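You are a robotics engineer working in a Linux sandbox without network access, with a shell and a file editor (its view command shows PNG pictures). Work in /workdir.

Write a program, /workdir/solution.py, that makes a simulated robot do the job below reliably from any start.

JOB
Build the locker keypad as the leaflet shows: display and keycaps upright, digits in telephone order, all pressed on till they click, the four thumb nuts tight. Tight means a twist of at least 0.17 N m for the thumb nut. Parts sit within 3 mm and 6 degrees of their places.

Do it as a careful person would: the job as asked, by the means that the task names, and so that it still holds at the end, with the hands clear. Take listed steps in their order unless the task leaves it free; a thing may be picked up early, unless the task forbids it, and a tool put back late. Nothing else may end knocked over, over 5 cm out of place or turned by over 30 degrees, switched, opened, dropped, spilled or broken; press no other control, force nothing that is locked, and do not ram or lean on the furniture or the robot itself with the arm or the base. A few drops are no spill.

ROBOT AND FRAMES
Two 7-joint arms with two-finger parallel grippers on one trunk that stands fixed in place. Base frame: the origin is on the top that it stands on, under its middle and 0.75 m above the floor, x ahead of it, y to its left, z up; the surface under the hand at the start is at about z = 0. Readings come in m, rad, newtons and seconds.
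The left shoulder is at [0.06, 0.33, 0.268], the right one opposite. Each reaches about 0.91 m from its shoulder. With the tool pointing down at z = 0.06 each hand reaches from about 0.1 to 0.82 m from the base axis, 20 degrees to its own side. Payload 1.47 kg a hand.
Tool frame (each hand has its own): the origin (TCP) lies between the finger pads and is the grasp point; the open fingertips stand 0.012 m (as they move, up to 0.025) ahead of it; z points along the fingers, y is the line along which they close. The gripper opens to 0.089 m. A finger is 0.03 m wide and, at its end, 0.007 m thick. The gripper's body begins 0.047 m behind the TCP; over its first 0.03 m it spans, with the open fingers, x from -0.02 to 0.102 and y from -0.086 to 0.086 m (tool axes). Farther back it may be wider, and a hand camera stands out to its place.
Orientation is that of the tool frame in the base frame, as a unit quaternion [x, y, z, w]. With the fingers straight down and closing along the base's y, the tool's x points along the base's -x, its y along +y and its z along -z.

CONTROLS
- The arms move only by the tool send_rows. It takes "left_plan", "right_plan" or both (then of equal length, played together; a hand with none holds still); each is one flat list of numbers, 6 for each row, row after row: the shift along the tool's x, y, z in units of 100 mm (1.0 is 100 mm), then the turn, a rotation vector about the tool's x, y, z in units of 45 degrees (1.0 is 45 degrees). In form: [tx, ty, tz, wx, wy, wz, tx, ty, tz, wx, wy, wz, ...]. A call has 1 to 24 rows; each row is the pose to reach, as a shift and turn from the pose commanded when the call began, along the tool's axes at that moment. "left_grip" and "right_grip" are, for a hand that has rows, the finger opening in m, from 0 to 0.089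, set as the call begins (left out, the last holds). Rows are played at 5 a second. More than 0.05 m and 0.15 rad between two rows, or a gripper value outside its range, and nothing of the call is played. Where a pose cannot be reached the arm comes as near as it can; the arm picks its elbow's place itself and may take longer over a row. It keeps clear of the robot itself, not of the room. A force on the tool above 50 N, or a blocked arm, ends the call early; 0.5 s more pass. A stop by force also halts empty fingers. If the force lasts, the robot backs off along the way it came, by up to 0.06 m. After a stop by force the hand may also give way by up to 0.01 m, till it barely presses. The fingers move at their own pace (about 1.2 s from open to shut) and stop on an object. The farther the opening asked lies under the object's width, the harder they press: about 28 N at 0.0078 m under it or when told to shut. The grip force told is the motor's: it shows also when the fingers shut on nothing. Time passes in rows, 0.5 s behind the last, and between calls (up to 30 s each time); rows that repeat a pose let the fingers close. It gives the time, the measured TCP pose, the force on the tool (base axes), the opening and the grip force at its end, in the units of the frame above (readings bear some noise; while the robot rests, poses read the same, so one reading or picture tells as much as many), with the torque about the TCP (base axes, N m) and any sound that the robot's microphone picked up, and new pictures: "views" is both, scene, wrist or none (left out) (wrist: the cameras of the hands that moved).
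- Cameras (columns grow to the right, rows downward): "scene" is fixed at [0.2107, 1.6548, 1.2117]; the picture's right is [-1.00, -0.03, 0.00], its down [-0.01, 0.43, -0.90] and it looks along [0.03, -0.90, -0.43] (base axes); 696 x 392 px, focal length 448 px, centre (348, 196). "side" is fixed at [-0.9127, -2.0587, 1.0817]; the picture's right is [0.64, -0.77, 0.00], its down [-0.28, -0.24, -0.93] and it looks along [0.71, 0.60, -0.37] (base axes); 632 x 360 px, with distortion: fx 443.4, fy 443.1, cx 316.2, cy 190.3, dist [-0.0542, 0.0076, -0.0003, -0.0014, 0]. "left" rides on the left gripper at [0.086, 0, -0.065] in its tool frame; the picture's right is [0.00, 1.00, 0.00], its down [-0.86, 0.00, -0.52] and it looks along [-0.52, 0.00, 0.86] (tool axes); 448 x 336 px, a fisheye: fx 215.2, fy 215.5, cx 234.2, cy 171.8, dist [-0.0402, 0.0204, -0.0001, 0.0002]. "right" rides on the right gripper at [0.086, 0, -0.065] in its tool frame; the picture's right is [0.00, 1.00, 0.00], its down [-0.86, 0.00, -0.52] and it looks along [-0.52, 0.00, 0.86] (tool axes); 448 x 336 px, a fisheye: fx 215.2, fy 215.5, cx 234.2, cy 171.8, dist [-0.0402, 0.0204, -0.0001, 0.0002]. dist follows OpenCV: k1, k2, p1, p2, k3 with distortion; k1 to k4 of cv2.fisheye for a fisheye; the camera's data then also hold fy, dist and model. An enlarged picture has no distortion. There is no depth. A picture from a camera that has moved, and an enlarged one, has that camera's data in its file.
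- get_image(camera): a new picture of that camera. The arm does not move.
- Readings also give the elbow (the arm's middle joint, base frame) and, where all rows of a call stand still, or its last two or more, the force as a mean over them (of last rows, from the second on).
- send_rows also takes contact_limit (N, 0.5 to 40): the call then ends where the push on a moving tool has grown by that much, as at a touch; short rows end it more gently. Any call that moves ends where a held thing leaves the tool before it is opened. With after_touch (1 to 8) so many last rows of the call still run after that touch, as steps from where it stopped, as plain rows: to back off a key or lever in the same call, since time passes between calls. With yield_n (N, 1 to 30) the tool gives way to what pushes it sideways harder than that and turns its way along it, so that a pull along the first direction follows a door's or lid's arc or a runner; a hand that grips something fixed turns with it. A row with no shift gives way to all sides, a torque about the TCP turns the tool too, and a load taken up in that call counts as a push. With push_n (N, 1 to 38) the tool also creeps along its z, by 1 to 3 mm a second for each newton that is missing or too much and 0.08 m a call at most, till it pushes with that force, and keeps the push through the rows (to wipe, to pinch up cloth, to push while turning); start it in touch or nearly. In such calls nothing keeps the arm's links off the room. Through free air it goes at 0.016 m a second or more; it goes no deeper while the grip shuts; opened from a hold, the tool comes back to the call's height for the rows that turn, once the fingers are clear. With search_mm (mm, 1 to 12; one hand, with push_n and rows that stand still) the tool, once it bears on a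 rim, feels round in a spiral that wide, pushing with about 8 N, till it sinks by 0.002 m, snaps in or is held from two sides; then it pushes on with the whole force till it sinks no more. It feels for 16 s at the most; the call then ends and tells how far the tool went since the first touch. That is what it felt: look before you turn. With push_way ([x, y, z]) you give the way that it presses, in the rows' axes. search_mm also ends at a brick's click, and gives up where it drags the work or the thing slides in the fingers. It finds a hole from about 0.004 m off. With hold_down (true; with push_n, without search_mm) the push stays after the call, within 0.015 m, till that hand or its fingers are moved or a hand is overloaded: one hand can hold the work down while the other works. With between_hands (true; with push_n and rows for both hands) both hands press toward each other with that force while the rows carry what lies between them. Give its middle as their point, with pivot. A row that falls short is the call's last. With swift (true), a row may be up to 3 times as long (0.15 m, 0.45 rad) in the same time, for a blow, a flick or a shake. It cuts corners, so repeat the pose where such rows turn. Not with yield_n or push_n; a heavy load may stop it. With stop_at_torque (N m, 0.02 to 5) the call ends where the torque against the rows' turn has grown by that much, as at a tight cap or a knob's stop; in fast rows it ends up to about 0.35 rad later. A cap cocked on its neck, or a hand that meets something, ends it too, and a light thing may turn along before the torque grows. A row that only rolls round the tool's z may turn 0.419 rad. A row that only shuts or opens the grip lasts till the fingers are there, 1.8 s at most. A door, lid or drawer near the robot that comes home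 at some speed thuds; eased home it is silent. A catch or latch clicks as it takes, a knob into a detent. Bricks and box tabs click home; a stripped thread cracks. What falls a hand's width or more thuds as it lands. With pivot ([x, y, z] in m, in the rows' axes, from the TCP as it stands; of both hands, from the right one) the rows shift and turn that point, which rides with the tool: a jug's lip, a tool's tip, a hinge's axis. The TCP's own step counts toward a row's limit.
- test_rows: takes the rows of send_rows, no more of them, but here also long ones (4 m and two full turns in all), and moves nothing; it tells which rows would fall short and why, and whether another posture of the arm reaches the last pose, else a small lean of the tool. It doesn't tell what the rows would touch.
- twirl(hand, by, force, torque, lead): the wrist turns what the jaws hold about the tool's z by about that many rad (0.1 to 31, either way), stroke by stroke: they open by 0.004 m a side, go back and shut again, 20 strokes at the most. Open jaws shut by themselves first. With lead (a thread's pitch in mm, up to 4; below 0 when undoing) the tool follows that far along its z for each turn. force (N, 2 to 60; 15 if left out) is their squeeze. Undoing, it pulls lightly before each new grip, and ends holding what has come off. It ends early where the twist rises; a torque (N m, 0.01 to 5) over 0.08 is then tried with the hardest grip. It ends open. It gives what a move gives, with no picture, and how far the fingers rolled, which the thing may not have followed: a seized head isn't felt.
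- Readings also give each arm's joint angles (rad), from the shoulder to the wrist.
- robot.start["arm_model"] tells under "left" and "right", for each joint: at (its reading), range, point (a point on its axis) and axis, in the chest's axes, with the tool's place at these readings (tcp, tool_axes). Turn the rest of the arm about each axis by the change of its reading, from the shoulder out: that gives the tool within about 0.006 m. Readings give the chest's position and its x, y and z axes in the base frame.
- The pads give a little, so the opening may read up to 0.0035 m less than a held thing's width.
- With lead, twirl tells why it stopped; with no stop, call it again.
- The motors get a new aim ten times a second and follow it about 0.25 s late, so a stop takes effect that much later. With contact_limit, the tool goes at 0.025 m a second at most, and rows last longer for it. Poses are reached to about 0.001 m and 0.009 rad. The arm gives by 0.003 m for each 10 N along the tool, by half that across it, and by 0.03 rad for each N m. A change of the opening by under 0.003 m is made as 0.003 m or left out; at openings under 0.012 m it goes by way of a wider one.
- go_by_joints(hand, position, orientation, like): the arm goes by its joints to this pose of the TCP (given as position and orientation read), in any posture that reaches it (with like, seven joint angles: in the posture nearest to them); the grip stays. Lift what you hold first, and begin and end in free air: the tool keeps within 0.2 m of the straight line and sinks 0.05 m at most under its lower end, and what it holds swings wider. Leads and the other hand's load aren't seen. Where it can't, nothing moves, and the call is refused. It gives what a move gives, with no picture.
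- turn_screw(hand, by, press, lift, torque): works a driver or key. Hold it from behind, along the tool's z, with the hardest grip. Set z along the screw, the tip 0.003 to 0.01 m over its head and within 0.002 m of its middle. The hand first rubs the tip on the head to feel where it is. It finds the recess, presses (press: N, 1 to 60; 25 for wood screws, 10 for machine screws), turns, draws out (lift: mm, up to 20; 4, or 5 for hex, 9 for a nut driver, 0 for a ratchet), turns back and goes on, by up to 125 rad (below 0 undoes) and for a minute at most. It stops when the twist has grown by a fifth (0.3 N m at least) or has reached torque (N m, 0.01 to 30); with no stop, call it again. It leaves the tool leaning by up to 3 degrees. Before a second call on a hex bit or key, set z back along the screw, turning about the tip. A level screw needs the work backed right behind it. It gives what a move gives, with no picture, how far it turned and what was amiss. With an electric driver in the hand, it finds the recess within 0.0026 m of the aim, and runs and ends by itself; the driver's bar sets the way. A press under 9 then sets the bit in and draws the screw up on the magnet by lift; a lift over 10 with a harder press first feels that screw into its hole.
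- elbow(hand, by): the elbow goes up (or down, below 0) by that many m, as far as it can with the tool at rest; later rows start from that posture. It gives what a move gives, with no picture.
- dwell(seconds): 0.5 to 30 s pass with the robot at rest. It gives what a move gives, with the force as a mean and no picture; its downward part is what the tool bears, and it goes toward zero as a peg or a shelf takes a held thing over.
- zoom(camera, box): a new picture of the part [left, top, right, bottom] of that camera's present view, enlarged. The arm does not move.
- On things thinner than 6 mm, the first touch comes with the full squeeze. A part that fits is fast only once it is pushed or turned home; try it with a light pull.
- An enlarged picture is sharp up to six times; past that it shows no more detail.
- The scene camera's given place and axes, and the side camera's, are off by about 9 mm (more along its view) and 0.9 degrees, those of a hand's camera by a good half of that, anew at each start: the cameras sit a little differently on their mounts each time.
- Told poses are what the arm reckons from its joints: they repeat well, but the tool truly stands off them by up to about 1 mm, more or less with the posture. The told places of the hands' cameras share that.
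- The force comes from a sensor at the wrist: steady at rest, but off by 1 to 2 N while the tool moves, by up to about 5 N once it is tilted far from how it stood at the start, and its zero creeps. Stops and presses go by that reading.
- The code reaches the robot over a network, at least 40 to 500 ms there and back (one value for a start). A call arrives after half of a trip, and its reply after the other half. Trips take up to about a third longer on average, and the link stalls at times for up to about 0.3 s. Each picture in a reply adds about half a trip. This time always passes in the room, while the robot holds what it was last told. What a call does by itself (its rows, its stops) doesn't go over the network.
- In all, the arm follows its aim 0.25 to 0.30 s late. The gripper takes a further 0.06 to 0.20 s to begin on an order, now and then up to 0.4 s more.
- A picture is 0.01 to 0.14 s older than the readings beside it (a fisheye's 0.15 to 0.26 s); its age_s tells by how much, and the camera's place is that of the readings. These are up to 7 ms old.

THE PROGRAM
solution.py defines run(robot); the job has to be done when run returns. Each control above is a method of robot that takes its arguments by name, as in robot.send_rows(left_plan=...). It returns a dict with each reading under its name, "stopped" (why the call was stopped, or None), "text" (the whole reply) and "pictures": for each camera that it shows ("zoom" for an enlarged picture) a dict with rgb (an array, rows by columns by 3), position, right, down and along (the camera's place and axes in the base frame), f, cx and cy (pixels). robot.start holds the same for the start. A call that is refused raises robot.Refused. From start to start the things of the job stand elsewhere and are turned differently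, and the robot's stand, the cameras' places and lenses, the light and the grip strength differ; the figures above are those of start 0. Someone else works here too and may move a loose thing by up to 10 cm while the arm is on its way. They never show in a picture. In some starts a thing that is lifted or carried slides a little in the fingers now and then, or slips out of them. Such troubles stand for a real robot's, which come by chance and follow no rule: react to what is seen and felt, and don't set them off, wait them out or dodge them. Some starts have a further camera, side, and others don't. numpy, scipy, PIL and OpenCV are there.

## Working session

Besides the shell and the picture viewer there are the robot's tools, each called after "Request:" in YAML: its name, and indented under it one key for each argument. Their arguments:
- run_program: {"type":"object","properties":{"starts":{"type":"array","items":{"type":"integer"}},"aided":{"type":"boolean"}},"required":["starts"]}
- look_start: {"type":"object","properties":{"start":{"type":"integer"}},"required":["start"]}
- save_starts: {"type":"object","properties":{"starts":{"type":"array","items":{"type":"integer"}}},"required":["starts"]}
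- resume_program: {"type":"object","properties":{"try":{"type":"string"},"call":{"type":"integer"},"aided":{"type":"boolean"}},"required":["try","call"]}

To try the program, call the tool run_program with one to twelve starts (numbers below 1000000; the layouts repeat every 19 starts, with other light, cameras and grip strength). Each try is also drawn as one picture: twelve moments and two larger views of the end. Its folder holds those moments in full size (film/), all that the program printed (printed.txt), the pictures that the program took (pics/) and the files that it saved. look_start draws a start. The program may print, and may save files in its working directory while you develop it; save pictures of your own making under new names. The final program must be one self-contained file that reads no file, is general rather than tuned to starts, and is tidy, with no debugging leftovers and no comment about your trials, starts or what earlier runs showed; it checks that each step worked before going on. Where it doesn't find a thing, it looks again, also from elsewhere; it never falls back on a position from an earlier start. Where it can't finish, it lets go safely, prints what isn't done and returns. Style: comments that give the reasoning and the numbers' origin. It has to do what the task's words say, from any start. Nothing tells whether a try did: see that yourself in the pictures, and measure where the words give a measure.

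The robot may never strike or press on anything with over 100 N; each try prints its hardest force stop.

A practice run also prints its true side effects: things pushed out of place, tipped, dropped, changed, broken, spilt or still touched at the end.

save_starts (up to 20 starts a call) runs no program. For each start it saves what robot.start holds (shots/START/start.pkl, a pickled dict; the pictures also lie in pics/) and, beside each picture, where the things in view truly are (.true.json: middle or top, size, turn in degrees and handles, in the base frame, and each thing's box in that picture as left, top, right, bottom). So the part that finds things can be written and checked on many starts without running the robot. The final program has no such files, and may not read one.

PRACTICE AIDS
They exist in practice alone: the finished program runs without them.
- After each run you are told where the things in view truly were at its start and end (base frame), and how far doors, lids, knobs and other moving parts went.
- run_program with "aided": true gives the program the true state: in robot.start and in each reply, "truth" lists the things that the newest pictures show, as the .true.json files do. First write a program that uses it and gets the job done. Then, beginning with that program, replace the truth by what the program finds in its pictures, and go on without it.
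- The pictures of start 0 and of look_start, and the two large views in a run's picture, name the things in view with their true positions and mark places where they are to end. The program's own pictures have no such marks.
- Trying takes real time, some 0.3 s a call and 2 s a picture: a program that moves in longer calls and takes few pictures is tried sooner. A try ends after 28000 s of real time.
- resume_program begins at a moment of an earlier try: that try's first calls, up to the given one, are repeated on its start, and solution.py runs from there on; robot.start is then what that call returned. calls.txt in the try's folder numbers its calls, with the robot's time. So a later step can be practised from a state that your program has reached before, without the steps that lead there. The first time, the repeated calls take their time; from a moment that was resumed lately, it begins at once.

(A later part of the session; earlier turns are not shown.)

```bash
cd /workdir && cat src/c_vision.py src/d_map.py
```

```text
# ---------------------------------------------------------------- pictures

# How far a pose may be off its guess (m and rad, along and about x, y, z).
ON_A_SURFACE = np.array([5 * MM, 5 * MM, 0.5 * MM, 0.002, 0.002, 0.05])
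ANYHOW = np.array([5 * MM, 5 * MM, 5 * MM, 0.1, 0.1, 0.1])


class View:
    """An enlarged (distortion-free) picture from a hand's camera."""

    def __init__(self, picture, arm):
        self.image = picture["rgb"].astype(np.float32)
        self.f = picture["f"]
        self.centre = np.array([picture["cx"], picture["cy"]]) - 0.5  # told from the pixels' corner
        axes = np.c_[picture["right"], picture["down"], picture["along"]]
        self.told = Pose(picture["position"], Rotation.from_matrix(axes).as_matrix())
        self.arm = arm
        self.fingers = [solid.moved(arm.pose) for solid in gripper(arm.opening, camera=False)]

    @property
    def camera(self):
        return self.told @ self.arm.mount

    def project(self, points):
        camera = self.camera
        q = (points - camera.p) @ camera.R
        return self.centre + self.f * q[..., :2] / np.maximum(q[..., 2:], 1e-3)

    def inside(self, pixels, margin=3):
        return (pixels.min(-1) > margin) & (pixels.max(-1) < len(self.image) - 1 - margin)

    def sample(self, pixels, image=None):
        pixels = pixels.astype(np.float32)
        return cv2.remap(self.image if image is None else image, pixels[..., 0], pixels[..., 1],
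                         cv2.INTER_CUBIC, borderMode=cv2.BORDER_REPLICATE)

    def tints(self):
        """Per pixel its warmth (red over blue), greenness and brightness, all as logarithms,
        so that exposure and colour cast only add a constant."""
        r, g, b = cv2.split(np.log(cv2.GaussianBlur(self.image, (0, 0), 1.0) + 6))
        return cv2.merge([r - b, g - (r + b) / 2, (r + g + b) / 3])

    def nearest_edges(self):
        """For eight directions of an edge, every pixel's way (columns, rows) to the nearest such edge.
        The brightness has to change by some 5 % a pixel; shadows and grain stay below that."""
        tints = cv2.GaussianBlur(self.tints, (0, 0), 0.8) * np.float32([1.5, 1.5, 1])
        dx, dy = (cv2.Sobel(tints, cv2.CV_32F, *order) / 8 for order in ((1, 0), (0, 1)))
        xx, yy, xy = (dx * dx).sum(2), (dy * dy).sum(2), (dx * dy).sum(2)
        normal = 0.5 * np.arctan2(2 * xy, xx - yy)
        strength = 1000 * np.sqrt(xx + yy)
        edges = cv2.Canny(*[(strength * f(normal)).astype(np.int16) for f in (np.cos, np.sin)], 30, 55, L2gradient=True)
        pixels, ways = np.indices(edges.shape, np.int16)[::-1].transpose(1, 2, 0), []
        for k in range(8):
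            layer = (edges > 0) & (abs(np.cos(normal - k * np.pi / 8)) < np.sin(19 * DEG))
            layer[0, 0] = True
            labels = cv2.distanceTransformWithLabels(np.uint8(~layer), cv2.DIST_L2, 5, labelType=cv2.DIST_LABEL_PIXEL)[1]
            ways.append((pixels[layer][labels - 1] - pixels).clip(-127, 127).astype(np.int8))
        return np.array(ways)


def search(shape, guesses, views, slacks, freedom, axes=np.eye(3), blockers=()):
    """Draws many guesses at once onto the nearest like edges in the views, within each of the
    shrinking slacks (m) in turn, and drops the worst on the way. freedom (m, rad, along and about
    the axes) limits the steps. Gives the best pose and the share of its edges that were met."""
    places, turns = np.array([g.p for g in guesses]), np.array([g.R for g in guesses])
    stiffness = np.kron(np.eye(2), axes.T) / np.array(freedom)[:, None]
    for slack in np.repeat(slacks, 2):
        matrix, pull, met, expected = stiffness.T @ stiffness, 0, 0, 4
        for view in views:
            camera = view.camera
            points, directions, weights = shape.edges_from(np.einsum("nji,nj->ni", turns, camera.p - places))
            onto = np.float32(turns.transpose(0, 2, 1) @ camera.R)
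            arms, d = points @ onto, directions @ onto
            q = arms + np.float32((places - camera.p) @ camera.R)[:, None]
            depth = np.maximum(q[..., 2:], 0.01)
            at = q[..., :2] / depth
            along = unit(d[..., :2] - at * d[..., 2:])
            layer = np.round(np.arctan2(along[..., 1], along[..., 0]) * 8 / np.pi).astype(int) % 8
            pixels = np.round(view.f * at + view.centre).astype(int)
            weights = weights * view.inside(pixels)
            if blockers:
                weights = weights * ~hidden(guesses[0].apply(points), camera.p, blockers)
            pixels = pixels.clip(0, len(view.image) - 1)
            way = view.nearest_edges[layer, pixels[..., 1], pixels[..., 0]] * depth / view.f
            normal = along[..., ::-1] * np.float32([-1, 1])
            slope = np.dstack([normal, -(normal * at).sum(2)])
            rows = np.dstack([slope, np.cross(arms, slope)]) @ np.float32(np.kron(np.eye(2), camera.R.T))
            hit = weights / (1 + (way ** 2).sum(2) / (slack + depth[..., 0] / view.f) ** 2) ** 2
            weighted = (rows * hit[..., None]).transpose(0, 2, 1) / slack ** 2
            matrix, pull = matrix + weighted @ rows, pull + weighted @ (way * normal).sum(2, keepdims=True)
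            met, expected = met + hit.sum(1), expected + weights.sum(1)
        step = np.linalg.solve(matrix, pull)[..., 0]
        best = np.argsort(-met / expected)[:max(8, int(0.6 * len(places)))]
        places, turns = (places + step[:, :3])[best], (turn(step[:, 3:]) @ turns)[best]
    return Pose(places[0], turns[0]), (met / expected).max()


def find_edges(view, points, directions, thin, reach):
    """Looks across each expected edge for the real one, up to reach pixels away.
    Gives the found pixels, the edges' normals and their contrast (0 where none was found)."""
    at = view.project(points)
    along = unit(view.project(points + 0.1 * MM * directions) - at)
    normal = np.c_[-along[:, 1], along[:, 0]]
    steps = np.arange(-reach - 2, reach + 2.01, 0.25)
    across = at[:, None] + steps[:, None] * normal[:, None]
    profile = sum(view.sample(across + side * along[:, None]) for side in (-1.2, 0, 1.2)) / 3
    # Grey levels per pixel: the colour's slope for an edge, the brightness's bend for a line.
    response = 4 * np.linalg.norm(ndimage.gaussian_filter1d(profile, 3, axis=1, order=1), axis=2)
    response[thin] = -32 * ndimage.gaussian_filter1d(profile[thin].mean(2), 3, axis=1, order=2)
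    before, here, after = response[:, :-2], response[:, 1:-1], response[:, 2:]
    peaks = (here >= before) & (here > after) & (abs(steps[1:-1]) <= reach) & (here > 2)
    merit = peaks * np.sqrt(abs(here)) * np.exp(-(steps[1:-1] / reach) ** 2)
    best = np.arange(len(at)), merit.argmax(1)
    a, b, c = before[best], here[best], after[best]
    offset = steps[1:-1][best[1]] + np.clip(0.125 * (a - c) / np.minimum(a - 2 * b + c, -1e-6), -0.25, 0.25)
    return at + offset[:, None] * normal, normal, np.where(merit[best] > 0, b, 0)


def visible_edges(shape, pose, view, blockers):
    """The shape's edge points that this view shows, in the base frame."""
    edges, thin = shape.seen_from(pose.inverse().apply(view.camera.p))
    points, directions = pose.apply(edges[:, :3]), edges[:, 3:] @ pose.R.T
    shown = view.inside(view.project(points)) & ~hidden(points, view.camera.p, [*blockers, *view.fingers])
    # Next to a pad the light fades, and the shade's border would be taken for the edge.
    shown &= np.min([finger.distance(points) for finger in view.fingers], 0) > 3 * MM
    return points[shown], directions[shown], thin[shown]


def fit(shape, pose, views, reaches, freedom, axes=np.eye(3), blockers=(), prior=None, calibrate=None):
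    """Moves a pose till the shape's edges lie on those in the views (Gauss-Newton, with
    the edges sought anew within each of the shrinking reaches, in pixels).

    freedom tells how far (m, rad, along and about the axes) the pose may be off the prior.
    The told places of several views disagree by some 0.3 mm, so each gets a shift of its own.
    With an arm to calibrate, its camera's mount is corrected too.
    Gives the pose and the share of the visible edge points that were found on their place.
    """
    prior, shifts, share = prior or pose, np.zeros((len(views), 3)), 0.0
    spreads = [*freedom, *np.repeat([8 * MM, 0.6 * DEG] if calibrate else [1e-7] * 2, 3), *[0.3 * MM] * shifts.size]
    stiffness = np.kron(np.eye(4 + len(views)), axes.T) / np.array(spreads)[:, None]
    for reach in reaches:
        matches, expected = [], 0
        for k, view in enumerate(views):
            seen = pose.shifted(shifts[k])
            points, directions, thin = visible_edges(shape, seen, view, blockers)
            expected += len(points)
            if len(points):
                pixels, normals, contrast = find_edges(view, points, directions, thin, reach)
                ok = contrast > 0
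                matches.append((k, seen.inverse().apply(points[ok]), pixels[ok], normals[ok], contrast[ok]))
        if sum(len(match[1]) for match in matches) < 8:
            return pose, 0.0
        for _ in range(4):
            mount = calibrate.mount if calibrate else Pose()
            rows = [stiffness]
            errors = [stiffness @ np.r_[pose.p - prior.p, rotvec(pose.R @ prior.R.T), mount.p, rotvec(mount.R), shifts.ravel()]]
            on_place = 0
            for k, local, pixels, normals, contrast in matches:
                view, points = views[k], pose.apply(local) + shifts[k]
                camera = view.camera
                q = (points - camera.p) @ camera.R
                error = ((view.project(points) - pixels) * normals).sum(1)
                own = np.c_[normals, -(normals * q[:, :2]).sum(1) / q[:, 2]] * view.f / q[:, 2:]
                slope = own @ camera.R.T
                # Cauchy weights; faint edges count less, and neighbours share their errors.
                weight = 0.5 * np.sqrt(np.minimum(contrast / 10, 4) / (1 + (error / (0.3 * reach)) ** 2))
                rows.append(np.c_[slope, np.cross(points - pose.p, slope), -own, -np.cross(q, own),
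                                  np.kron(np.eye(len(views))[k], slope)] * weight[:, None])
                errors.append(error * weight)
                on_place += (abs(error) < 0.6 + 0.25 * MM * view.f / q[:, 2]).sum()
            step = np.linalg.lstsq(np.vstack(rows), -np.concatenate(errors), rcond=None)[0].reshape(-1, 3)
            pose, shifts = Pose(pose.p + step[0], turn(step[1]) @ pose.R), shifts + step[4:]
            if calibrate:
                calibrate.mount = mount @ Pose(step[2], turn(step[3]))
        share = on_place / max(expected, 20)
    return pose, share


def scattered(pose, spread, count, axes=np.eye(3)):
    """The pose and guesses round it, spread (m, rad) along and about the axes."""
    steps = np.random.default_rng(0).normal(size=(count, 2, 3)) * np.reshape(spread, (2, 3)) @ axes.T
    return [pose] + [Pose(pose.p + shift, turn(twist) @ pose.R) for shift, twist in steps[1:]]


def locate(shape, pose, views, freedom, axes=np.eye(3), blockers=(), count=24):
    """Finds a shape that is expected about a pose; gives its pose and the share of its edges found."""
    guesses = scattered(pose, 0.6 * freedom, count, axes)
    near = search(shape, guesses, views, (2.5 * MM, 1.2 * MM, 0.6 * MM), freedom, axes, blockers)[0]
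    return fit(shape, near, views, (4, 2.5, 1.5), freedom, axes, blockers, pose)


# ---------------------------------------------------------------- the table from above

CELL = 2 * MM


def grid(x, y):
    """Points CELL apart over two ranges, 2 mm above the origin's plane (about the parts' middles)."""
    return np.stack(np.meshgrid(np.arange(*x, CELL), np.arange(*y, CELL), 2 * MM, indexing="ij"), -1)[:, :, 0]


def find_mat(views):
    """The mat's pose from its near and left edges, where warm wood gives way to the blue table.
    It lies square to the robot and is 12 mm thick."""
    points = grid((0.1, 0.6), (0.1, 0.85)) + 10 * MM * Z
    falls = []
    for axis, way in ((0, -1), (1, 1)):
        total, count = 0, 0
        for view in views:
            inner, outer = (view.project(points + s * way * 6 * MM * np.eye(3)[axis]) for s in (-1, 1))
            seen = view.inside(inner) & view.inside(outer)
            fall = view.sample(inner, view.tints)[..., 0] - view.sample(outer, view.tints)[..., 0]
            total, count = total + (seen * np.clip(fall, -0.6, 0.6)).sum(1 - axis), count + seen.sum(1 - axis)
        falls.append(ndimage.gaussian_filter1d(total / (count + 30), 2))
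    if falls[1].max() < 0.2:
        raise Trouble("the mat was not found")
    guess = flat(points[falls[0].argmax(), 0, 0], points[0, falls[1].argmax(), 1] - 0.45, 0.012)
    # With a longer reach the fit would be drawn to the mat's shadow.
    return fit(MAT, guess, views, (2.5, 2, 1.5), ON_A_SURFACE)[0]


class Map:
    """What the views show on the mat and the table that is neither mat nor table."""

    def __init__(self, views, mat, solids):
        self.points = mat.apply(grid((-0.12, 0.48), (-0.596, 0.596)))
        self.layers = []
        for view in views:
            eye, pixels = view.camera.p, view.project(self.points)
            seen = view.inside(pixels)
            points = self.points[seen]
            on_mat = np.zeros_like(seen)
            on_mat[seen] = hidden(points + (points - eye) * 0.014 / (eye[2] - 0.014), eye, MAT.placed(mat), 0)
            seen[seen] = ~hidden(points, eye, [*solids, *view.fingers], -3 * MM)
            tints = view.sample(pixels, view.tints)
            # The mat is the warmest large thing in a picture and the table the coolest.
            plain = np.where(on_mat[..., None], self.backdrop(tints, seen & on_mat, 85),
                             self.backdrop(tints, seen & ~on_mat, 30))
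            warm, green, bright = np.moveaxis(tints - plain, -1, 0)
            odd = seen & ((abs(warm) > 0.13) | (abs(green) > 0.1) | (bright < -0.9) | (bright > 0.4))
            gold = (warm > np.where(on_mat, 0.5, 1.2)) & (green > 0.08)
            self.layers.append((seen, odd, gold & odd))
        self.seen = sum(layer[0].astype(int) for layer in self.layers)
        self.odd = sum(layer[1].astype(np.float32) for layer in self.layers) / np.maximum(self.seen, 1)

    @staticmethod
    def backdrop(tints, region, percentile):
        """The region's own tints, smoothed over some 50 mm, with whatever lies on it left out."""
        if not region.any():
            return tints
        plain = np.percentile(tints[region], [percentile, 50, 50], axis=0).diagonal()
        for allowed in (0.15, 0.11, 0.09):
            weight = (region & (abs(tints - plain)[..., :2].max(-1) < allowed)).astype(np.float32)[..., None]
            sums = cv2.blur(cv2.blur(np.dstack([tints * weight, weight]), (21, 21)), (21, 21))
            plain = (sums[..., :3] + 0.02 * plain) / (sums[..., 3:] + 0.02)
        return plain

    def rectangles(self, length, width, count=3):
        """The poses (up to a half turn) where a rectangle is best filled, with a free rim."""
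        odd = cv2.resize(self.odd.astype(np.float32), None, fx=0.5, fy=0.5, interpolation=cv2.INTER_AREA)
        along, across = np.meshgrid(*[np.arange(-48, 49) * 2 * CELL] * 2, indexing="ij")
        yaws, merits = np.arange(0, 180, 3) * DEG, []
        for yaw in yaws:
            out = np.maximum(abs(along * np.cos(yaw) + across * np.sin(yaw)) - length / 2,
                             abs(across * np.cos(yaw) - along * np.sin(yaw)) - width / 2)
            inner, rim = (out < 0) & (out > -0.03), (out > 0) & (out < 0.016)
            merits.append(cv2.filter2D(odd, -1, inner / inner.sum() - rim / rim.sum(), borderType=cv2.BORDER_CONSTANT))
        merits, places, poses = np.array(merits), self.points[::2, ::2][:len(odd), :odd.shape[1]], []
        for _ in range(count):
            k, row, column = np.unravel_index(merits.argmax(), merits.shape)
            poses.append(flat(*places[row, column], yaws[k]))
            merits[:, np.linalg.norm(places - poses[-1].p, axis=-1) < 0.1] = -1
        return poses

    def blobs(self):
        """Places of small things with the shapes that they may have, the largest first."""
        found = []
        for seen, odd, gold in self.layers:
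            # On the table, whose hue its screen has, the display shows only as a thin and broken frame.
            solid = ndimage.binary_erosion(ndimage.binary_fill_holes(ndimage.binary_dilation(odd)))
            solid = ndimage.binary_opening(solid, np.ones((4, 4))) & seen
            depth = ndimage.gaussian_filter(ndimage.distance_transform_edt(solid), 1.0) * CELL
            labels = ndimage.label(solid)[0]
            for row, column in np.argwhere((depth == ndimage.maximum_filter(depth, 11)) & (depth > 5.5 * MM)):
                whole = labels == labels[row, column]
                near = whole & (np.linalg.norm(self.points - self.points[row, column], axis=-1) < 0.018)
                shapes = [NUT] if gold[near].mean() > 0.2 else [CAP, NUT]
                found.append((depth[row, column], self.points[near].mean(0), shapes))
                if whole.sum() * CELL ** 2 > 0.002:  # the display covers 0.0036 m2, a cap a third of that
                    found.append((1 + whole.sum(), self.points[whole].mean(0), [DISPLAY]))
        return [blob[1:] for blob in sorted(found, key=lambda blob: -blob[0])]


def find_big(shape, size, height, views, chart, last_seen=None):
    """The pose of the housing, board or plate, or None. It lies flat with its origin about this
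    high, or, after a mishap, perhaps aslant on other things near where it was last seen."""
    level = ANYHOW * [1, 1, 1, 0.1, 0.1, 0.5]  # with some give for a camera that is not calibrated yet

    def match(guesses, freedom):
        near = [view for view in views if view.inside(view.project(guesses[0].p), -100)]
        return search(shape, guesses, near, (4 * MM, 2 * MM, MM), freedom) if near else (guesses[0], 0.0)

    def matches():
        for spot in chart.rectangles(*size):
            ways = [flat(*spot.p[:2], height, spot.yaw + half_turn) for half_turn in (0, np.pi)]
            pose = match([guess for way in ways for guess in scattered(way, (0.01, 0.005, 0, 0, 0, 0.02), 30, way.R)], level)[0]
            # The rows of keys look alike, so the match is also slid along its length and turned round.
            slides = sorted(np.arange(-25, 26) * 4 * MM, key=abs)
            yield match([pose @ flat(x, 0, 0, half_turn) for x in slides for half_turn in (0, np.pi)], level)
        if last_seen:
            middle = flat(*last_seen.p[:2], min(last_seen.p[2], 0.038), last_seen.yaw)
            guesses = scattered(middle, (0.015, 0.025, 0.008, 0.12, 0.03, 0.08), 3000, middle.R)
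            yield from (match(guesses[k:k + 100], ANYHOW) for k in range(0, len(guesses), 100))

    best, most = None, 0.48  # clutter meets under half of a model's edges by chance
    for pose, share in matches():
        log('find big', shape.name, ps(pose), round(share, 2))
        if share > most:
            best, most = fit(shape, pose, views, (3, 2, 1.5), level)[0], share
        if most > 0.74:  # the housing with the board in it shares two thirds of the plate's edges
            break
    return best


@functools.cache
def ways_to_lie(shape):
    """Poses over the origin in which a small part may lie: flat, leaning on the mat's edge,
    on its side or upside down, on the table or on the mat."""
    period, tilts = {CAP: (90, (32, 90)), DISPLAY: (180, (20,)), NUT: (15, (40, 90, 140, 180))}[shape]
    turns = [turn(yaw * DEG * Z) for yaw in np.arange(0, period, period / 12)]
    for tilt, toward in itertools.product(tilts, range(0, 360, 40)):
        turns += [turn(toward * DEG * Z) @ turn(tilt * DEG * Y) @ turn(yaw * DEG * Z)
                  for yaw in range(0, period if tilt < 90 else 1, 30)]
    return [Pose((0, 0, floor + shape.depth(R)), R) for R in turns for floor in (0, 0.012)]


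def find_small(shape, place, views, floor=0.0):
    """The pose of a small part that lies about this place, and the share of its edges that were met.
    floor is how much higher than usual it lies."""
    ways = ways_to_lie(shape) * (1 + 200 // len(ways_to_lie(shape)))
    shifts = np.random.default_rng(0).normal(size=(len(ways), 3)) * [4 * MM, 4 * MM, MM] + [*place[:2], floor]
    pose, share = search(shape, [way.shifted(shift) for way, shift in zip(ways, shifts)], views,
                         np.array([5, 3, 2, 1, 0.5]) * MM, 2 * ANYHOW)
    return fit(shape, pose, views, (3, 2), ANYHOW * 0.5)[0], share


def calibrate(arm, shape, pose, height, views, others):
    """Finds how the camera truly sits on the hand from views of one part with the hand turned
    several ways: a shift of the camera makes the part seem to wander as the hand turns."""
    rows, places = [], []
    for view in views:
        guesses = scattered(pose, np.array([8 * MM, 8 * MM, 3 * MM, 0, 0, 0.01]), 60)
        seen = search(shape, guesses, [view], np.array([4, 2, 1]) * MM, ANYHOW * [1, 1, 1, 0.01, 0.01, 0.2])[0]
        seen, share = fit(shape, seen, [view], (4, 2, 1.5), ANYHOW * [2, 2, 2, 0.1, 0.1, 0.2])
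        if share > 0.55:
            rows.append(np.c_[np.eye(3)[:, :2], -view.camera.R])
            places.append(seen.p - height * Z)
    if len(rows) < 3:
        raise Trouble(f"the {arm.name} camera saw too little of the {shape.name}")
    x, y, *shift = np.linalg.lstsq(np.vstack(rows), np.concatenate(places), rcond=None)[0]
    arm.mount = arm.mount @ Pose(shift)
    return fit(shape, flat(x, y, height, pose.yaw), views + others, (6, 4, 3, 2, 1.5),
               ON_A_SURFACE * [1, 1, 0.1, 0.1, 0.1, 1], calibrate=arm)
```

```bash
cd /workdir && cat src/a_base.py src/b_parts.py; cat head.txt
```

```text
import collections
import contextlib
import functools
import itertools

import cv2
import numpy as np
from scipy import ndimage
from scipy.spatial.transform import Rotation

MM = 1e-3
DEG = np.pi / 180
X, Y, Z = np.eye(3)


class Trouble(Exception):
    """A step has failed in a way that calls for a new look and a new attempt."""


class NoWay(Trouble):
    """An arm has no free way to its aim."""


# ---------------------------------------------------------------- geometry

def unit(v):
    return v / np.maximum(np.linalg.norm(v, axis=-1, keepdims=True), 1e-12)


def turn(rotvec):
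    return Rotation.from_rotvec(np.asarray(rotvec, float)).as_matrix()


def rotvec(matrix):
    return Rotation.from_matrix(matrix).as_rotvec()


def wrap(angle):
    return (angle + np.pi) % (2 * np.pi) - np.pi


def swing(a, b):
    """The shortest turn that takes the unit vector a to b, as a rotation vector."""
    axis = np.cross(a, b)
    return unit(axis) * np.arctan2(np.linalg.norm(axis), a @ b)


class Pose:
    """A place p and an orientation R; a @ b chains two poses."""

    def __init__(self, p=(0, 0, 0), R=np.eye(3)):
        self.p, self.R = np.array(p, float), np.array(R, float)

    def __matmul__(self, other):
        return Pose(self.apply(other.p), self.R @ other.R)

    def apply(self, points):
        return np.asarray(points, float) @ self.R.T + self.p

    def inverse(self):
        return Pose(-self.R.T @ self.p, self.R.T)

    def shifted(self, by):
        return Pose(self.p + by, self.R)

    @property
    def yaw(self):
        return np.arctan2(self.R[1, 0] - self.R[0, 1], self.R[0, 0] + self.R[1, 1])

    @property
    def tilt(self):
        return np.arccos(np.clip(self.R[2, 2], -1, 1))


def flat(x, y, z, yaw=0.0):
    return Pose((x, y, z), turn(yaw * Z))


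def gap(a, b):
    """Distance and angle between two poses."""
    return np.linalg.norm(a.p - b.p), np.linalg.norm(rotvec(a.R.T @ b.R))


FINGERS_DOWN = np.diag([-1.0, 1.0, -1.0])


def down(yaw, lean=0.0):
    """Tool orientation with the fingers down. At yaw 0 the camera is on the -x side;
    a positive lean turns about the closing line and lowers the camera."""
    return turn(yaw * Z) @ turn(-lean * Y) @ FINGERS_DOWN


def lean_and_yaw(R):
    """Splits a tool orientation into a turn off the vertical and a yaw as in down()."""
    lean = swing(-Z, R[:, 2])
    return lean, Pose(R=turn(-lean) @ R @ FINGERS_DOWN).yaw


class Box:
    """A solid block, given by two opposite corners in the frame of a pose."""

    def __init__(self, low, high, pose=Pose()):
        self.low, self.high, self.pose = np.minimum(low, high), np.maximum(low, high), pose

    def moved(self, pose):
        return Box(self.low, self.high, pose @ self.pose)

    def corners(self):
        return self.pose.apply(list(itertools.product(*zip(self.low, self.high))))

    def bounds(self):
        return self.corners.min(0), self.corners.max(0)

    def distance(self, points):
        """How far the points are from the block; negative inside."""
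        q = (points - self.pose.p) @ self.pose.R
        d = np.maximum(self.low - q, q - self.high)
        return np.linalg.norm(np.maximum(d, 0), axis=-1) + np.minimum(d.max(-1), 0)

    def hides(self, points, eye, shrink):
        """Which points the block covers as seen from the eye (slab test)."""
        q = (points - self.pose.p) @ self.pose.R
        d = (eye - points) @ self.pose.R
        d = np.where(abs(d) < 1e-9, 1e-9, d)
        a, b = (self.low + shrink - q) / d, (self.high - shrink - q) / d
        enter, leave = np.minimum(a, b).max(-1), np.maximum(a, b).min(-1)
        return (leave > np.maximum(enter, 0)) & (enter < 1)

    def skin(self, step):
        """Points on the block's surface, no more than step apart."""
        axes = [np.linspace(a, b, int(np.ceil((b - a) / step)) + 1) for a, b in zip(self.low, self.high)]
        q = np.stack(np.meshgrid(*axes), -1).reshape(-1, 3)
        return self.pose.apply(q[(np.isclose(q, self.low) | np.isclose(q, self.high)).any(1)])


def block(x, y, z):
    """A Box from three ranges in mm."""
    low, high = np.array([x, y, z], float).T * MM
    return Box(low, high)


def disc(radius, z):
    """Four blocks that together are nearly round (mm)."""
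    return [block(radius * np.array([-0.92, 0.92]), radius * np.array([-0.39, 0.39]), z).moved(flat(0, 0, 0, k * np.pi / 4))
            for k in range(4)]


# ---------------------------------------------------------------- the parts
# Sizes are in mm, as measured on the parts with the hand cameras. Each part's x points to
# the top of the keypad, its y to the left and its z out of its face.

def line(a, b, count, margin=0.15):
    """Points along an edge, each with the edge's direction."""
    a, b = np.array(a, float) * MM, np.array(b, float) * MM
    along = np.linspace(margin, 1 - margin, count)[:, None]
    return np.c_[a + along * (b - a), np.tile(unit(b - a), (count, 1))]


def outline(corners, z, step, margin=0.15):
    ends = zip(corners, corners[1:] + corners[:1])
    return np.vstack([line((*a, z), (*b, z), max(2, round(np.hypot(*np.subtract(a, b)) / step)), margin)
                      for a, b in ends])


def rectangle(x, y, z, half_x, half_y, step, margin=0.15):
    return outline([(x + half_x, y - half_y), (x + half_x, y + half_y),
                    (x - half_x, y + half_y), (x - half_x, y - half_y)], z, step, margin)


def circle(x, y, z, radius, count):
    a = np.arange(count) * 2 * np.pi / count
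    return np.c_[np.c_[x + radius * np.cos(a), y + radius * np.sin(a), np.full(count, z)] * MM,
                 -np.sin(a), np.cos(a), np.zeros(count)]


class Shape:
    """What the camera should see of a part: sharp edges, thin bright lines, and the blocks
    that hide them and that the hand has to keep clear of."""

    def __init__(self, name, edges, solids, lines=()):
        self.name, self.solids = name, solids
        self.points = np.vstack([*edges, *lines])
        self.thin = np.arange(len(self.points)) >= sum(map(len, edges))

    def placed(self, pose):
        return [solid.moved(pose) for solid in self.solids]

    def depth(self, R):
        """How far the part reaches down below its origin when turned like this."""
        return -min((solid.corners @ R[2]).min() for solid in self.solids)

    def seen_from(self, eye):
        """Edge points and directions in the part's frame, and which are thin lines."""
        shown = ~hidden(self.points[:, :3], eye, self.solids)
        return self.points[shown], self.thin[shown]

    def edges_from(self, eyes):
        """Edge points, their directions and their weights for each of many eyes."""
        edges = self.seen_from(eyes[0])[0].astype(np.float32)
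        return edges[:, :3], edges[:, 3:], 1.0


class SmallShape(Shape):
    """A convex part, whose edges each lie between two faces. An edge is an outline where one
    face is turned to the eye and the other away; between two seen faces it is only a crease.
    Each row of edges: point, direction, the faces' normals, rounding, weight as a crease."""

    def __init__(self, name, edges, solids):
        self.name, self.solids, self.table = name, solids, np.vstack(edges)
        self.points, self.first, self.second, self.rounding, self.crease = np.split(self.table, [6, 9, 12, 13], 1)

    def facing(self, eyes):
        a, b = (eyes @ normal.T - (self.points[:, :3] * normal).sum(1) for normal in (self.first, self.second))
        return a, b, (a * b < 0) + (np.minimum(a, b) > 0) * self.crease[:, 0]

    def seen_from(self, eye):
        a, b, weights = self.facing(eye)
        # On a rounded edge the outline runs where the line of sight grazes it.
        normal = unit(np.where((a * b < 0)[:, None], abs(b)[:, None] * self.first + abs(a)[:, None] * self.second,
                               self.first + self.second))
        edges = np.c_[self.points[:, :3] + self.rounding * (normal - self.first - self.second), self.points[:, 3:]]
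        return edges[weights > 0.5], np.zeros((weights > 0.5).sum(), bool)

    def edges_from(self, eyes):
        points = self.points[:, :3] - 0.35 * self.rounding * (self.first + self.second)
        weights = self.facing(eyes)[2]
        used = np.argsort(-weights)[:, :(weights > 0).sum(1).max()]
        return np.float32(points)[used], np.float32(self.points)[used, 3:], np.float32(np.take_along_axis(weights, used, 1))


def between(edges, first, second, rounding=0.0, crease=1.0):
    return np.hstack([edges, *(np.broadcast_to(v, (len(edges), 3)) for v in (first, second)),
                      np.tile([rounding * MM, crease], (len(edges), 1))])


def rounded_box(half, rounding, step, crease):
    edges = []
    for k, a, b in itertools.product(range(3), (1, -1), (1, -1)):
        along, first, second = np.roll(np.eye(3), -k, 0) * [[1], [a], [b]]
        middle = (first + second) * half
        edges.append(between(line(middle - along * half, middle + along * half, round(2 * half[k] / step)),
                             first, second, rounding, crease))
    return edges


def rim(z, radius, count, first, second, crease=1.0):
    """A round edge between two faces whose normals rise by these angles (degrees)."""
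    edges = circle(0, 0, z, radius, count)
    normals = [unit(edges[:, :3] * [1, 1, 0]) * np.cos(rise * DEG) + Z * np.sin(rise * DEG) for rise in (first, second)]
    return between(edges, *normals, crease=crease)


def hidden(points, eye, solids, shrink=0.4 * MM):
    covered = np.zeros(points.shape[:-1], bool)
    for solid in solids:
        covered |= solid.hides(points, eye, shrink)
    return covered


KEY_ORDER = "123456789C0K"  # K is the green OK key
KEY_PLACES = [(40 - 44 * row, 44 - 44 * column) for row in range(4) for column in range(3)]
STUD_PLACES = [(137, 66), (137, -66), (-137, 66), (-137, -66)]

# The housing's origin is the middle of its underside.
HOUSING = Shape(
    "housing",
    [rectangle(0, 0, 26, 149.7, 84.7, 8, 0.03), rectangle(0, 0, 26, 124, 72, 8, 0.03),
     outline([(22.5, -7.1), (22.5, 7.1), (45, 7.1), (45, 20.3), (67.8, 0), (45, -20.3), (45, -7.1)], 6.3, 2.5),
     *[rectangle(x, 0, 11.7, 4.8, 59.6, 12) for x in (-90, 0, 90)]],
    [block((-150, 150), (72 * s, 85 * s), (0, 26)) for s in (1, -1)]
    + [block((124 * s, 150 * s), (-85, 85), (0, 26)) for s in (1, -1)]
    + [block((-150, 150), (-85, 85), (0, 6)), block((150, 166), (-9, 9), (4, 22))]
    + [block((x - 3, x + 3), (y - 3, y + 3), (26, 41)) for x, y in STUD_PLACES])

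# The board's origin is the middle of its upper face.
BOARD = Shape(
    "circuit board",
    [rectangle(0, 0, 0, 120, 68, 7, 0.03), rectangle(102, 0, 7, 3.9, 20, 5),
     *[rectangle(x, y, 23.7, 2.9, 2.9, 3, 0.33) for x, y in KEY_PLACES],
     *[rectangle(x, y, 10, 7.75, 7.75, 7, 0.3) for x, y in KEY_PLACES]],
    [block((-120, 120), (-68, 68), (-2, 0)), block((98, 106), (-20, 20), (0, 7))]
    + [block((x - 8, x + 8), (y - 8, y + 8), (0, 10)) for x, y in KEY_PLACES]
    + [block((x - 3, x + 3), (y - 3, y + 3), (10, 24)) for x, y in KEY_PLACES],
    [rectangle(94.1, 0, 0, 21.1, 45.9, 8), *[rectangle(x, y, 0, 10.4, 10.4, 7, 0.25) for x, y in KEY_PLACES]])

# The plate's origin is the middle of its upper face; a flange stands on each long side.
PLATE = Shape(
    "front plate",
    [rectangle(0, 0, 0, 149.8, 84.7, 8, 0.03), rectangle(94, 0, 0, 22.7, 47.6, 6),
     *[rectangle(x, y, 0, 9.1, 9.1, 6, 0.25) for x, y in KEY_PLACES],
     *[circle(x, y, 0, 3.3, 8) for x, y in STUD_PLACES]],
    [block((-150, 150), (-85, 85), (-2.5, 0))] + [block((-85, 85), (82.5 * s, 85 * s), (0, 27.5)) for s in (1, -1)])

# The origins of cap and display are their middles. A cap has a square socket underneath.
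CAP = SmallShape("keycap", rounded_box(np.array([14, 14, 8]), 1.5, 3.5, 0.4), [block((-14, 14), (-14, 14), (-8, 8))])
DISPLAY = SmallShape(
    "display", [*rounded_box(np.array([20, 45, 9]), 1.0, 7, 0.1), between(rectangle(0, 0, 9, 14.7, 39.85, 5, 0.1), Z, Z)],
    [block((-20, 20), (-45, 45), (-9, 9))])

# A nut's origin is the middle of its knurled and chamfered disc, which stands on a boss.
# The disc hides the boss from 40 degrees above the level on.
NUT = SmallShape(
    "thumb nut",
    [*[rim(5.65 * s, 11.33, 24, 90 * s, 45 * s) for s in (1, -1)], *[rim(4.3 * s, 12.35, 24, 45 * s, 0, 0) for s in (1, -1)],
     rim(-9.5, 6.45, 12, -90, -50), rim(5.65, 2.75, 10, 90, 90), rim(-9.5, 2.75, 10, -90, -90),
     *[between(line(turn(a * Z) @ (12.45, 0, -4.3), turn(a * Z) @ (12.45, 0, 4.3), 3, 0.25),
               turn((a - 0.2) * Z) @ X, turn((a + 0.2) * Z) @ X, crease=0) for a in np.arange(16) * np.pi / 8]],
    disc(12.4, (-5.3, 5.3)) + [block((-5, 5), (-5, 5), (-9.5, 0))])

# The mat's origin is the middle of its near upper edge.
MAT = Shape(
    "mat",
    [line((0, -450, z), (0, 450, z), 60, 0.02) for z in (0, -12)]
    + [line((0, y, z), (400, y, z), 25, 0.03) for y in (-450, 450) for z in (0, -12)],
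    [block((0, 535), (-450, 450), (-12, 0))])

# What is fixed, in the mat's frame: the table, the battens under the plate, the leaflet (leaning
# back by 31 degrees), the parcel locker, the window sill and the wall.
FLOORS = [*MAT.solids, block((-250, 545), (-605, 605), (-50, -12))]
BATTENS = [block((43, 56), (157, 311), (0, 8)), block((281, 294), (157, 311), (0, 8))]
ROOM = [block((0, 150), (-213, 213), (0, 330)).moved(Pose((0.329, 0, 0), turn(31.2 * DEG * Y))),
        block((85, 600), (-1500, -635), (-700, 1000)), block((450, 600), (-400, 800), (330, 450)),
        block((545, 700), (-1500, 1500), (-700, 1500))]
MAT_TOP = 0.012
"""Builds the locker keypad in the leaflet's order: board, display, plate, four thumb nuts, twelve keycaps.

The hands' cameras look the table over and are calibrated on the big parts. Every part is then
found by laying a model of its edges on enlarged pictures, and caps and display are told apart,
and turned upright, by their prints. A part is measured again in the fingers, lowered onto its
seat by feel, and pressed till it clicks or run down till it is tight. Whenever a check fails,
the hands are emptied, the table is looked over anew and the step is tried again. At the end
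every print is read once more on its seat.

Lengths are in m and angles in rad unless said otherwise; poses are in the robot's base frame.
"""
```

```bash
cd /workdir && cat src/d_arm.py; cat expdrop.py; cat t67.py; cat mk.sh
```

```text
# ---------------------------------------------------------------- the arms

CAMERA = Pose((0.086, 0, -0.065), turn(-np.arctan2(0.5165, 0.8563) * Y) @ turn(90 * DEG * Z))
OUT_OF_REACH = 0.045  # the strain beyond which an arm does not get to a pose


def tip_length(opening):
    """How far the fingertips stand ahead of the TCP; the linkage draws them back as it opens."""
    return np.interp(opening, [0, 0.028, 0.04, 0.06, 0.089], [0.0248, 0.0246, 0.0237, 0.0206, 0.012])


def gripper(opening, camera=True):
    """The hand as blocks in the tool frame: per side the pad, its backing and two steps of
    the linkage; then the body, and the camera with its bracket and counterweight."""
    h, t = opening / 2 / MM, tip_length(opening) / MM
    solids = [block((-24, 34), (-54, 54), (-150, -46))]
    for s in (1, -1):
        solids += [block((-15, 15), (s * h, s * (h + 7)), (t - 52, t)),
                   block((-9, 9), (s * h, s * (h + 14)), (t - 40, t - 9)),
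                   block((-14, 14), (s * h, s * (h + 28)), (t - 56, t - 36)),
                   block((-14, 14), (s * h, s * min(h + 52, 86)), (-80, t - 56))]
    if camera:
        solids += [block((72, 110), (-16, 16), (-102, -57)), block((-56, 75), (-19, 19), (-132, -77)),
                   block((-42, 42), (-52, 52), (-260, -150))]
    return solids


def aimed(target, distance, R, ahead, aside):
    """The tool's pose that has the target this far from the camera, at these angles off the tool's z."""
    return Pose(target - R @ (CAMERA.p + distance * unit(np.array([-np.tan(ahead), np.tan(aside), 1]))), R)


class Arm:
    """One arm with its camera. All moves are given in the base frame and sent relative to
    the measured pose, so that repeating a move corrects what is left of its error."""

    def __init__(self, robot, name, readings):
        self.robot, self.name, self.readings = robot, name, readings
        self.side = 1 if name == "left" else -1
        chest = Pose(readings["chest position"], np.array(readings["chest axes"]).T)
        self.shoulder = chest.apply(robot.start["arm_model"][name]["point"][0])
        self.lens = robot.start["pictures"][name]
        self.mount, self.snaps = Pose(), 0
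        self.held, self.hold = None, Pose()  # the part in the fingers and its pose in the tool frame

    def read(self, what):
        return self.readings[f"{self.name}_{what}"]

    @property
    def pose(self):
        return Pose(self.read("position"), Rotation.from_quat(self.read("orientation")).as_matrix())

    @property
    def opening(self):
        return self.read("opening")

    def call(self, control, **arguments):
        reply = getattr(self.robot, control)(**arguments)
        self.readings.update(reply)
        self.snaps += "snap" in str(reply.get("heard"))
        return reply

    def rows(self, poses):
        """The poses as rows, whose turns count on past half a turn instead of flipping over."""
        back, rows, last = self.pose.inverse(), [], np.zeros(3)
        for pose in poses:
            step = back @ pose
            twist = rotvec(step.R)
            last = min((twist + k * 2 * np.pi * unit(twist) for k in (0, -1, 1)), key=lambda v: np.linalg.norm(v - last))
            rows += [*step.p / 0.1, *last / (45 * DEG)]
        return [float(v) for v in rows]

    def play(self, poses, grip=None, **options):
        if grip is not None:
            options[f"{self.name}_grip"] = float(grip)
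        return self.call("send_rows", **{f"{self.name}_plan": self.rows(poses)}, **options)

    def twist(self, pose):
        """The last joint's angle at this pose with the elbow upright, give or take full turns."""
        offset = pose.p - self.shoulder
        return wrap(self.side * (lean_and_yaw(pose.R)[1] - np.arctan2(offset[1], offset[0])) - np.pi)

    def to_wrist(self, pose):
        """The level way from the column to the wrist, which is 247 mm behind the TCP."""
        return (pose.apply(-0.247 * Z) - self.shoulder) * [1, 1, 0]

    def strain(self, pose):
        """How far (m) the wrist is outside the ring round the column in which the arm moves with ease."""
        out = np.linalg.norm(self.to_wrist(pose))
        return max(0.24 - out, out - 0.66, 0)

    def awkwardness(self, pose):
        """A price, in seconds, for coming near the end of the reach or of the last joint."""
        return 10 * (self.strain(pose) / 0.02) ** 2 + 30 * max(abs(self.twist(pose)) - 2.6, 0)

    def effort(self, pose):
        """About how many seconds it takes to get to a pose, with its awkwardness."""
        spin = abs(self.twist(pose) - self.read("joint angles")[6])
        return max(np.linalg.norm(pose.p - self.pose.p) / 0.2, spin / 0.65) + self.awkwardness(pose)

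    def reaches(self, goals):
        """Whether the arm can go through these goals, as the robot itself reckons."""
        poses = self.route(goals, 0.1, 0.4)
        if max(map(self.strain, poses)) > max(OUT_OF_REACH, self.strain(self.pose)):
            return False
        some = [poses[round(k)] for k in np.linspace(0, len(poses) - 1, min(len(poses), 24))]
        return "short" not in self.robot.test_rows(**{f"{self.name}_plan": self.rows(some)})["text"]

    def route(self, goals, stride=0.04, stride_angle=0.13):
        """Rows through the goals: straight lines for the hand (or what it holds) that bend round the
        arm's own column, with the yaw turning the way that keeps the last joint inside its +-175 degrees."""
        here, poses = self.pose, []
        joint = self.read("joint angles")[6]
        twist = joint + wrap(self.twist(here) - joint)
        pivot = self.hold.p * [1, 1, 0]
        for goal in goals:
            # The elbow can swing to lend the joint some 0.3 rad, which spares a full turn.
            new_twist = twist + wrap(self.twist(goal) - twist)
            if abs(new_twist) > np.pi + 0.3:
                new_twist = wrap(new_twist)
            (lean, yaw), (new_lean, new_yaw) = lean_and_yaw(here.R), lean_and_yaw(goal.R)
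            a, b = (here.p - self.shoulder)[:2], (goal.p - self.shoulder)[:2]
            rough = self.side * (new_twist - twist) + np.arctan2(b[1], b[0]) - np.arctan2(a[1], a[0])
            spin = rough + wrap(new_yaw - yaw - rough)
            s = np.linspace(0, 1, 50)
            path = np.linspace(here.apply(pivot), goal.apply(pivot), 50)
            offsets = (path - self.shoulder)[:, :2]
            least = np.interp(s, [0, 0.3, 0.7, 1], np.minimum(0.26, np.linalg.norm(offsets[[0, 0, -1, -1]], axis=1)))
            path[:, :2] += unit(offsets) * np.maximum(least - np.linalg.norm(offsets, axis=1), 0)[:, None]
            angle = np.hypot(spin, np.linalg.norm(new_lean - lean)) + 0.5 * abs(spin) * np.linalg.norm(new_lean - lean)
            length = 49 * np.linalg.norm(np.diff(path, axis=0), axis=1).max() + angle * np.linalg.norm(pivot)
            count = max(1, int(np.ceil(max(length / stride, angle / stride_angle))))
            for f in np.arange(1, count + 1) / count:
                R = turn(lean + f * (new_lean - lean)) @ down(yaw + f * spin)
                poses.append(Pose([np.interp(f, s, axis) for axis in path.T] - R @ pivot, R))
            here, twist = goal, new_twist
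        return poses

    def move(self, *goals, grip=None, stride=0.04):
        """Goes through the goals in free air. The last pose is held for two more rows, as the
        arm lags by 0.3 s and a picture shows what was up to 0.26 s ago."""
        poses = self.route(goals, stride)
        poses += poses[-1:] * 2
        for first in range(0, len(poses), 24):
            reply = self.play(poses[first:first + 24], grip)
            if reply["stopped"]:
                raise Trouble(f"the {self.name} arm was {reply['stopped']}")
            if gap(self.pose, poses[first:first + 24][-1])[0] > 0.012:
                raise Trouble(f"the {self.name} arm fell short of its aim")

    def feel(self, goal, limit, stride):
        """Goes to the goal, unless it meets something with this force (N) first."""
        poses = self.route([goal], stride)
        for first in range(0, len(poses), 24):
            reply = self.play(poses[first:first + 24], contact_limit=limit)
            if reply["stopped"]:
                break
        return reply

    def settle(self, goal):
        """Goes to the goal as exactly as can be. The motors' aim lies on a grid of 1 mm and half
        a degree, so only corrections by whole steps of it have a sure effect."""
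        self.move(goal)
        for _ in range(3):
            here = self.pose
            shift = np.round((goal.p - here.p) / MM * 0.9) * MM
            twist = np.round(rotvec(goal.R @ here.R.T) / (0.5 * DEG) * 0.75) * 0.5 * DEG
            if not shift[:2].any() and not twist.any():
                break
            self.play([Pose(here.p + shift, turn(twist) @ here.R)])

    def raise_elbow(self):
        """The elbow drifts sideways, where it hampers the arm; this brings it back over the wrist's line."""
        if abs(np.cross(unit(self.to_wrist(self.pose)), self.read("elbow") - self.shoulder)[2]) > 0.12:
            self.call("elbow", hand=self.name, by=0.15)

    def grip(self, opening):
        return self.play([self.pose], grip=opening)

    def release(self, opening):
        self.grip(opening)
        self.held, self.hold = None, Pose()

    def withdraw(self):
        """Draws the open fingers away from a part, halfway between straight up and straight back."""
        away = unit(Z - self.pose.R[:, 2])
        self.play(self.route([self.pose.shifted(0.015 * away), self.pose.shifted(0.055 * away)], 0.01))

    def look(self, target, half):
        """An enlarged picture that spans half (m) to each side of the target."""
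        camera = self.pose @ CAMERA @ self.mount
        q = camera.inverse().apply(target)
        off_axis = np.arctan2(np.hypot(*q[:2]), q[2])
        bend = 1 + sum(k * off_axis ** (2 * i + 2) for i, k in enumerate(self.lens["dist"]))
        middle = [self.lens["cx"], self.lens["cy"]] + self.lens["f"] * off_axis * bend * unit(q[:2])
        size = np.array(self.lens["rgb"].shape[1::-1])
        reach = np.clip(self.lens["f"] * np.arctan2(half, np.linalg.norm(q)), 24, size[1] / 2)
        middle = np.clip(middle, reach, size - reach)
        reply = self.robot.zoom(camera=self.name, box=[round(v) for v in np.r_[middle - reach, middle + reach]])
        return View(reply["pictures"]["zoom"], self)


import os
PLANS = {96: "nc", 99: "dn", 102: "nc"}
class Dropper(Job):
    def aim(self, arm):
        part = arm.held
        key = {BOARD: 'b', PLATE: 'p', NUT: 'n', CAP: 'c', DISPLAY: 'D' if 'D' in self.plan else 'd'}[part.shape]
        if key in self.plan and (key != 'c' or sum(p.shape is CAP for p in self.fitted) >= 3):
            self.plan = self.plan.replace(key, '')
            rng = np.random.default_rng(self.seed + ord(key))
            tool, seat = self.on_seat(part, arm.hold), self.seat(part).p
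            if key in 'bp': to = seat + unit((part.pose.p - seat) * [1, 1, 0]) * rng.uniform(0.02, 0.12)
            elif key == 'D': to = [p for p in self.loose if p.shape is PLATE][0].pose.apply((rng.uniform(-.12, .12), rng.uniform(-.085, .085), 0))
            else: to = self.fitted[0].pose.apply((rng.uniform(-.12, .12), rng.uniform(-.075, .075), 0))
            self.reach(arm, [Aim(tool.shifted((to - seat) * [1, 1, 0] + h * Z)) for h in (0.05, 0.07)], 'drop')
            log('DROP', key, ps(arm.pose @ arm.hold))
            arm.grip(arm.opening + 0.012); arm.play([arm.pose] * 3)
            if key == 'p': arm.move(arm.pose.shifted(0.04 * Z))
            raise Trouble('dropped on purpose')
        Job.aim(self, arm)
def run(robot):
    import sys; sys.stdout = open('log.txt', 'w', buffering=1)
    robot = Spy(robot)
    job = _job[0] = Dropper(robot)
    job.seed = int(os.getcwd().split('start')[-1]); job.plan = PLANS.get(job.seed, "")
    try: job.build(); job.stand_clear()
    except Exception:
        import traceback; traceback.print_exc(file=sys.stdout)
    log('END', len(job.fitted), _time.process_time())
    print('END', [(s.name, n) for s, n in job.to_do()], job.left.readings['t'], file=sys.__stdout__)
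from lib import *
from t61 import R
import re
def find_fallen(shape, place, views, n=400):
    rng=np.random.default_rng(0)
    if shape is DISPLAY: Rs=turn(rng.normal(size=(n,3))*[.45,.45,0])@turn(rng.uniform(0,np.pi,(n,1))*Z)
    else: Rs=Rotation.random(n,random_state=0).as_matrix()
    g=[Pose(place+s,R) for R,s in zip(Rs,rng.normal(size=(n,3))*[4*MM,4*MM,6*MM])]
    return search(shape,g,views,np.array([5,3,2,1,.5])*MM,2*ANYHOW)
def state(run,k):
    """job as at picture k"""
    j=Job(R(5)); mt=os.path.getmtime(glob.glob(f'runs/{run}/v{k:03d}_*')[0])
    cks=[f for f in sorted(glob.glob(f'runs/{run}/ck*.pkl'),key=lambda f:int(re.findall(r'ck(\d+)',f)[0])) if os.path.getmtime(f)<=mt]
    restore(j,pickle.load(open(cks[-1],'rb'))); return j
def patch(run,k,shape):
    j=state(run,k); views=[load(glob.glob(f'runs/{run}/v{i:03d}_*')[0]) for i in (k,k+1)]
    parts=j.fitted+[p for p in j.loose if p.shape in BIG]
    solids=[s for p in parts for s in p.solids()]
    tops=np.vstack([s.skin(4*MM) for s in solids])
    # the patch's middle: where the views' axes come nearest
    A=0;b=0
    for v in views:
        d=unit(v.camera.R@np.r_[(np.array([223.5,223.5])-v.centre)/v.f,1]); P=np.eye(3)-np.outer(d,d); A=A+P; b=b+P@v.camera.p
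    mid=np.linalg.solve(A,b); mid=flat(*mid[:2],0,j.fitted[0].pose.yaw); out=[]
    for x,y in itertools.product(np.linspace(-.048,.048,7),np.linspace(-.048,.048,7)):
        place=mid.apply((x,y,0)); place[2]=tops[np.linalg.norm((tops-place)[:,:2],axis=1)<0.012,2].max(initial=MAT_TOP)+5*MM
        pose,s1=find_fallen(shape,place,views)
        pose,s2=fit(shape,pose,views,(3,2),ANYHOW*.5,blockers=solids)
        touch=min(min(s.distance(tops).min() for s in shape.placed(pose)),pose.p[2]-shape.depth(pose.R)-MAT_TOP)
        twin=min([gap(pose,o.pose)[0] for o in j.fitted+j.loose if o.shape is shape]+[1])
        ins=all(v.inside(v.project(pose.p),30) for v in views)
        if abs(touch)<3.5*MM and twin>8*MM and ins and all(np.linalg.norm(pose.p-o[2].p)>5*MM or s1+s2>o[0]+o[1] for o in out): out.append((s1,s2,pose,touch))
    out.sort(key=lambda o:-o[0]-o[1]); res=[]
    for o in out:
        if all(np.linalg.norm(o[2].p-r[2].p)>12*MM for r in res): res.append(o)
    return res[:2],views
if __name__=='__main__':
    for run,shape,ks in eval(sys.argv[1]):
        fs=sorted(int(f.split('/')[-1][1:4]) for f in glob.glob(f'runs/{run}/v*_search.pkl'))[::2]
        for k in fs[ks]:
            t=time.time(); res,views=patch(run,k,shape)
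            print(run[-7:],k,shape.name[:4],' | '.join('%.2f %.2f (%.0f %.0f %.0f t%.0f)'%(o[0],o[1],*o[2].p*1000,o[2].tilt/DEG) for o in res),'%.0fs'%(time.time()-t),flush=True)
#!/bin/bash
cd /workdir; cat src/[a-w]_*.py src/x_*.py ${1:-exp.py} > solution.py; python3 -c "import ast;ast.parse(open('solution.py').read())"
```

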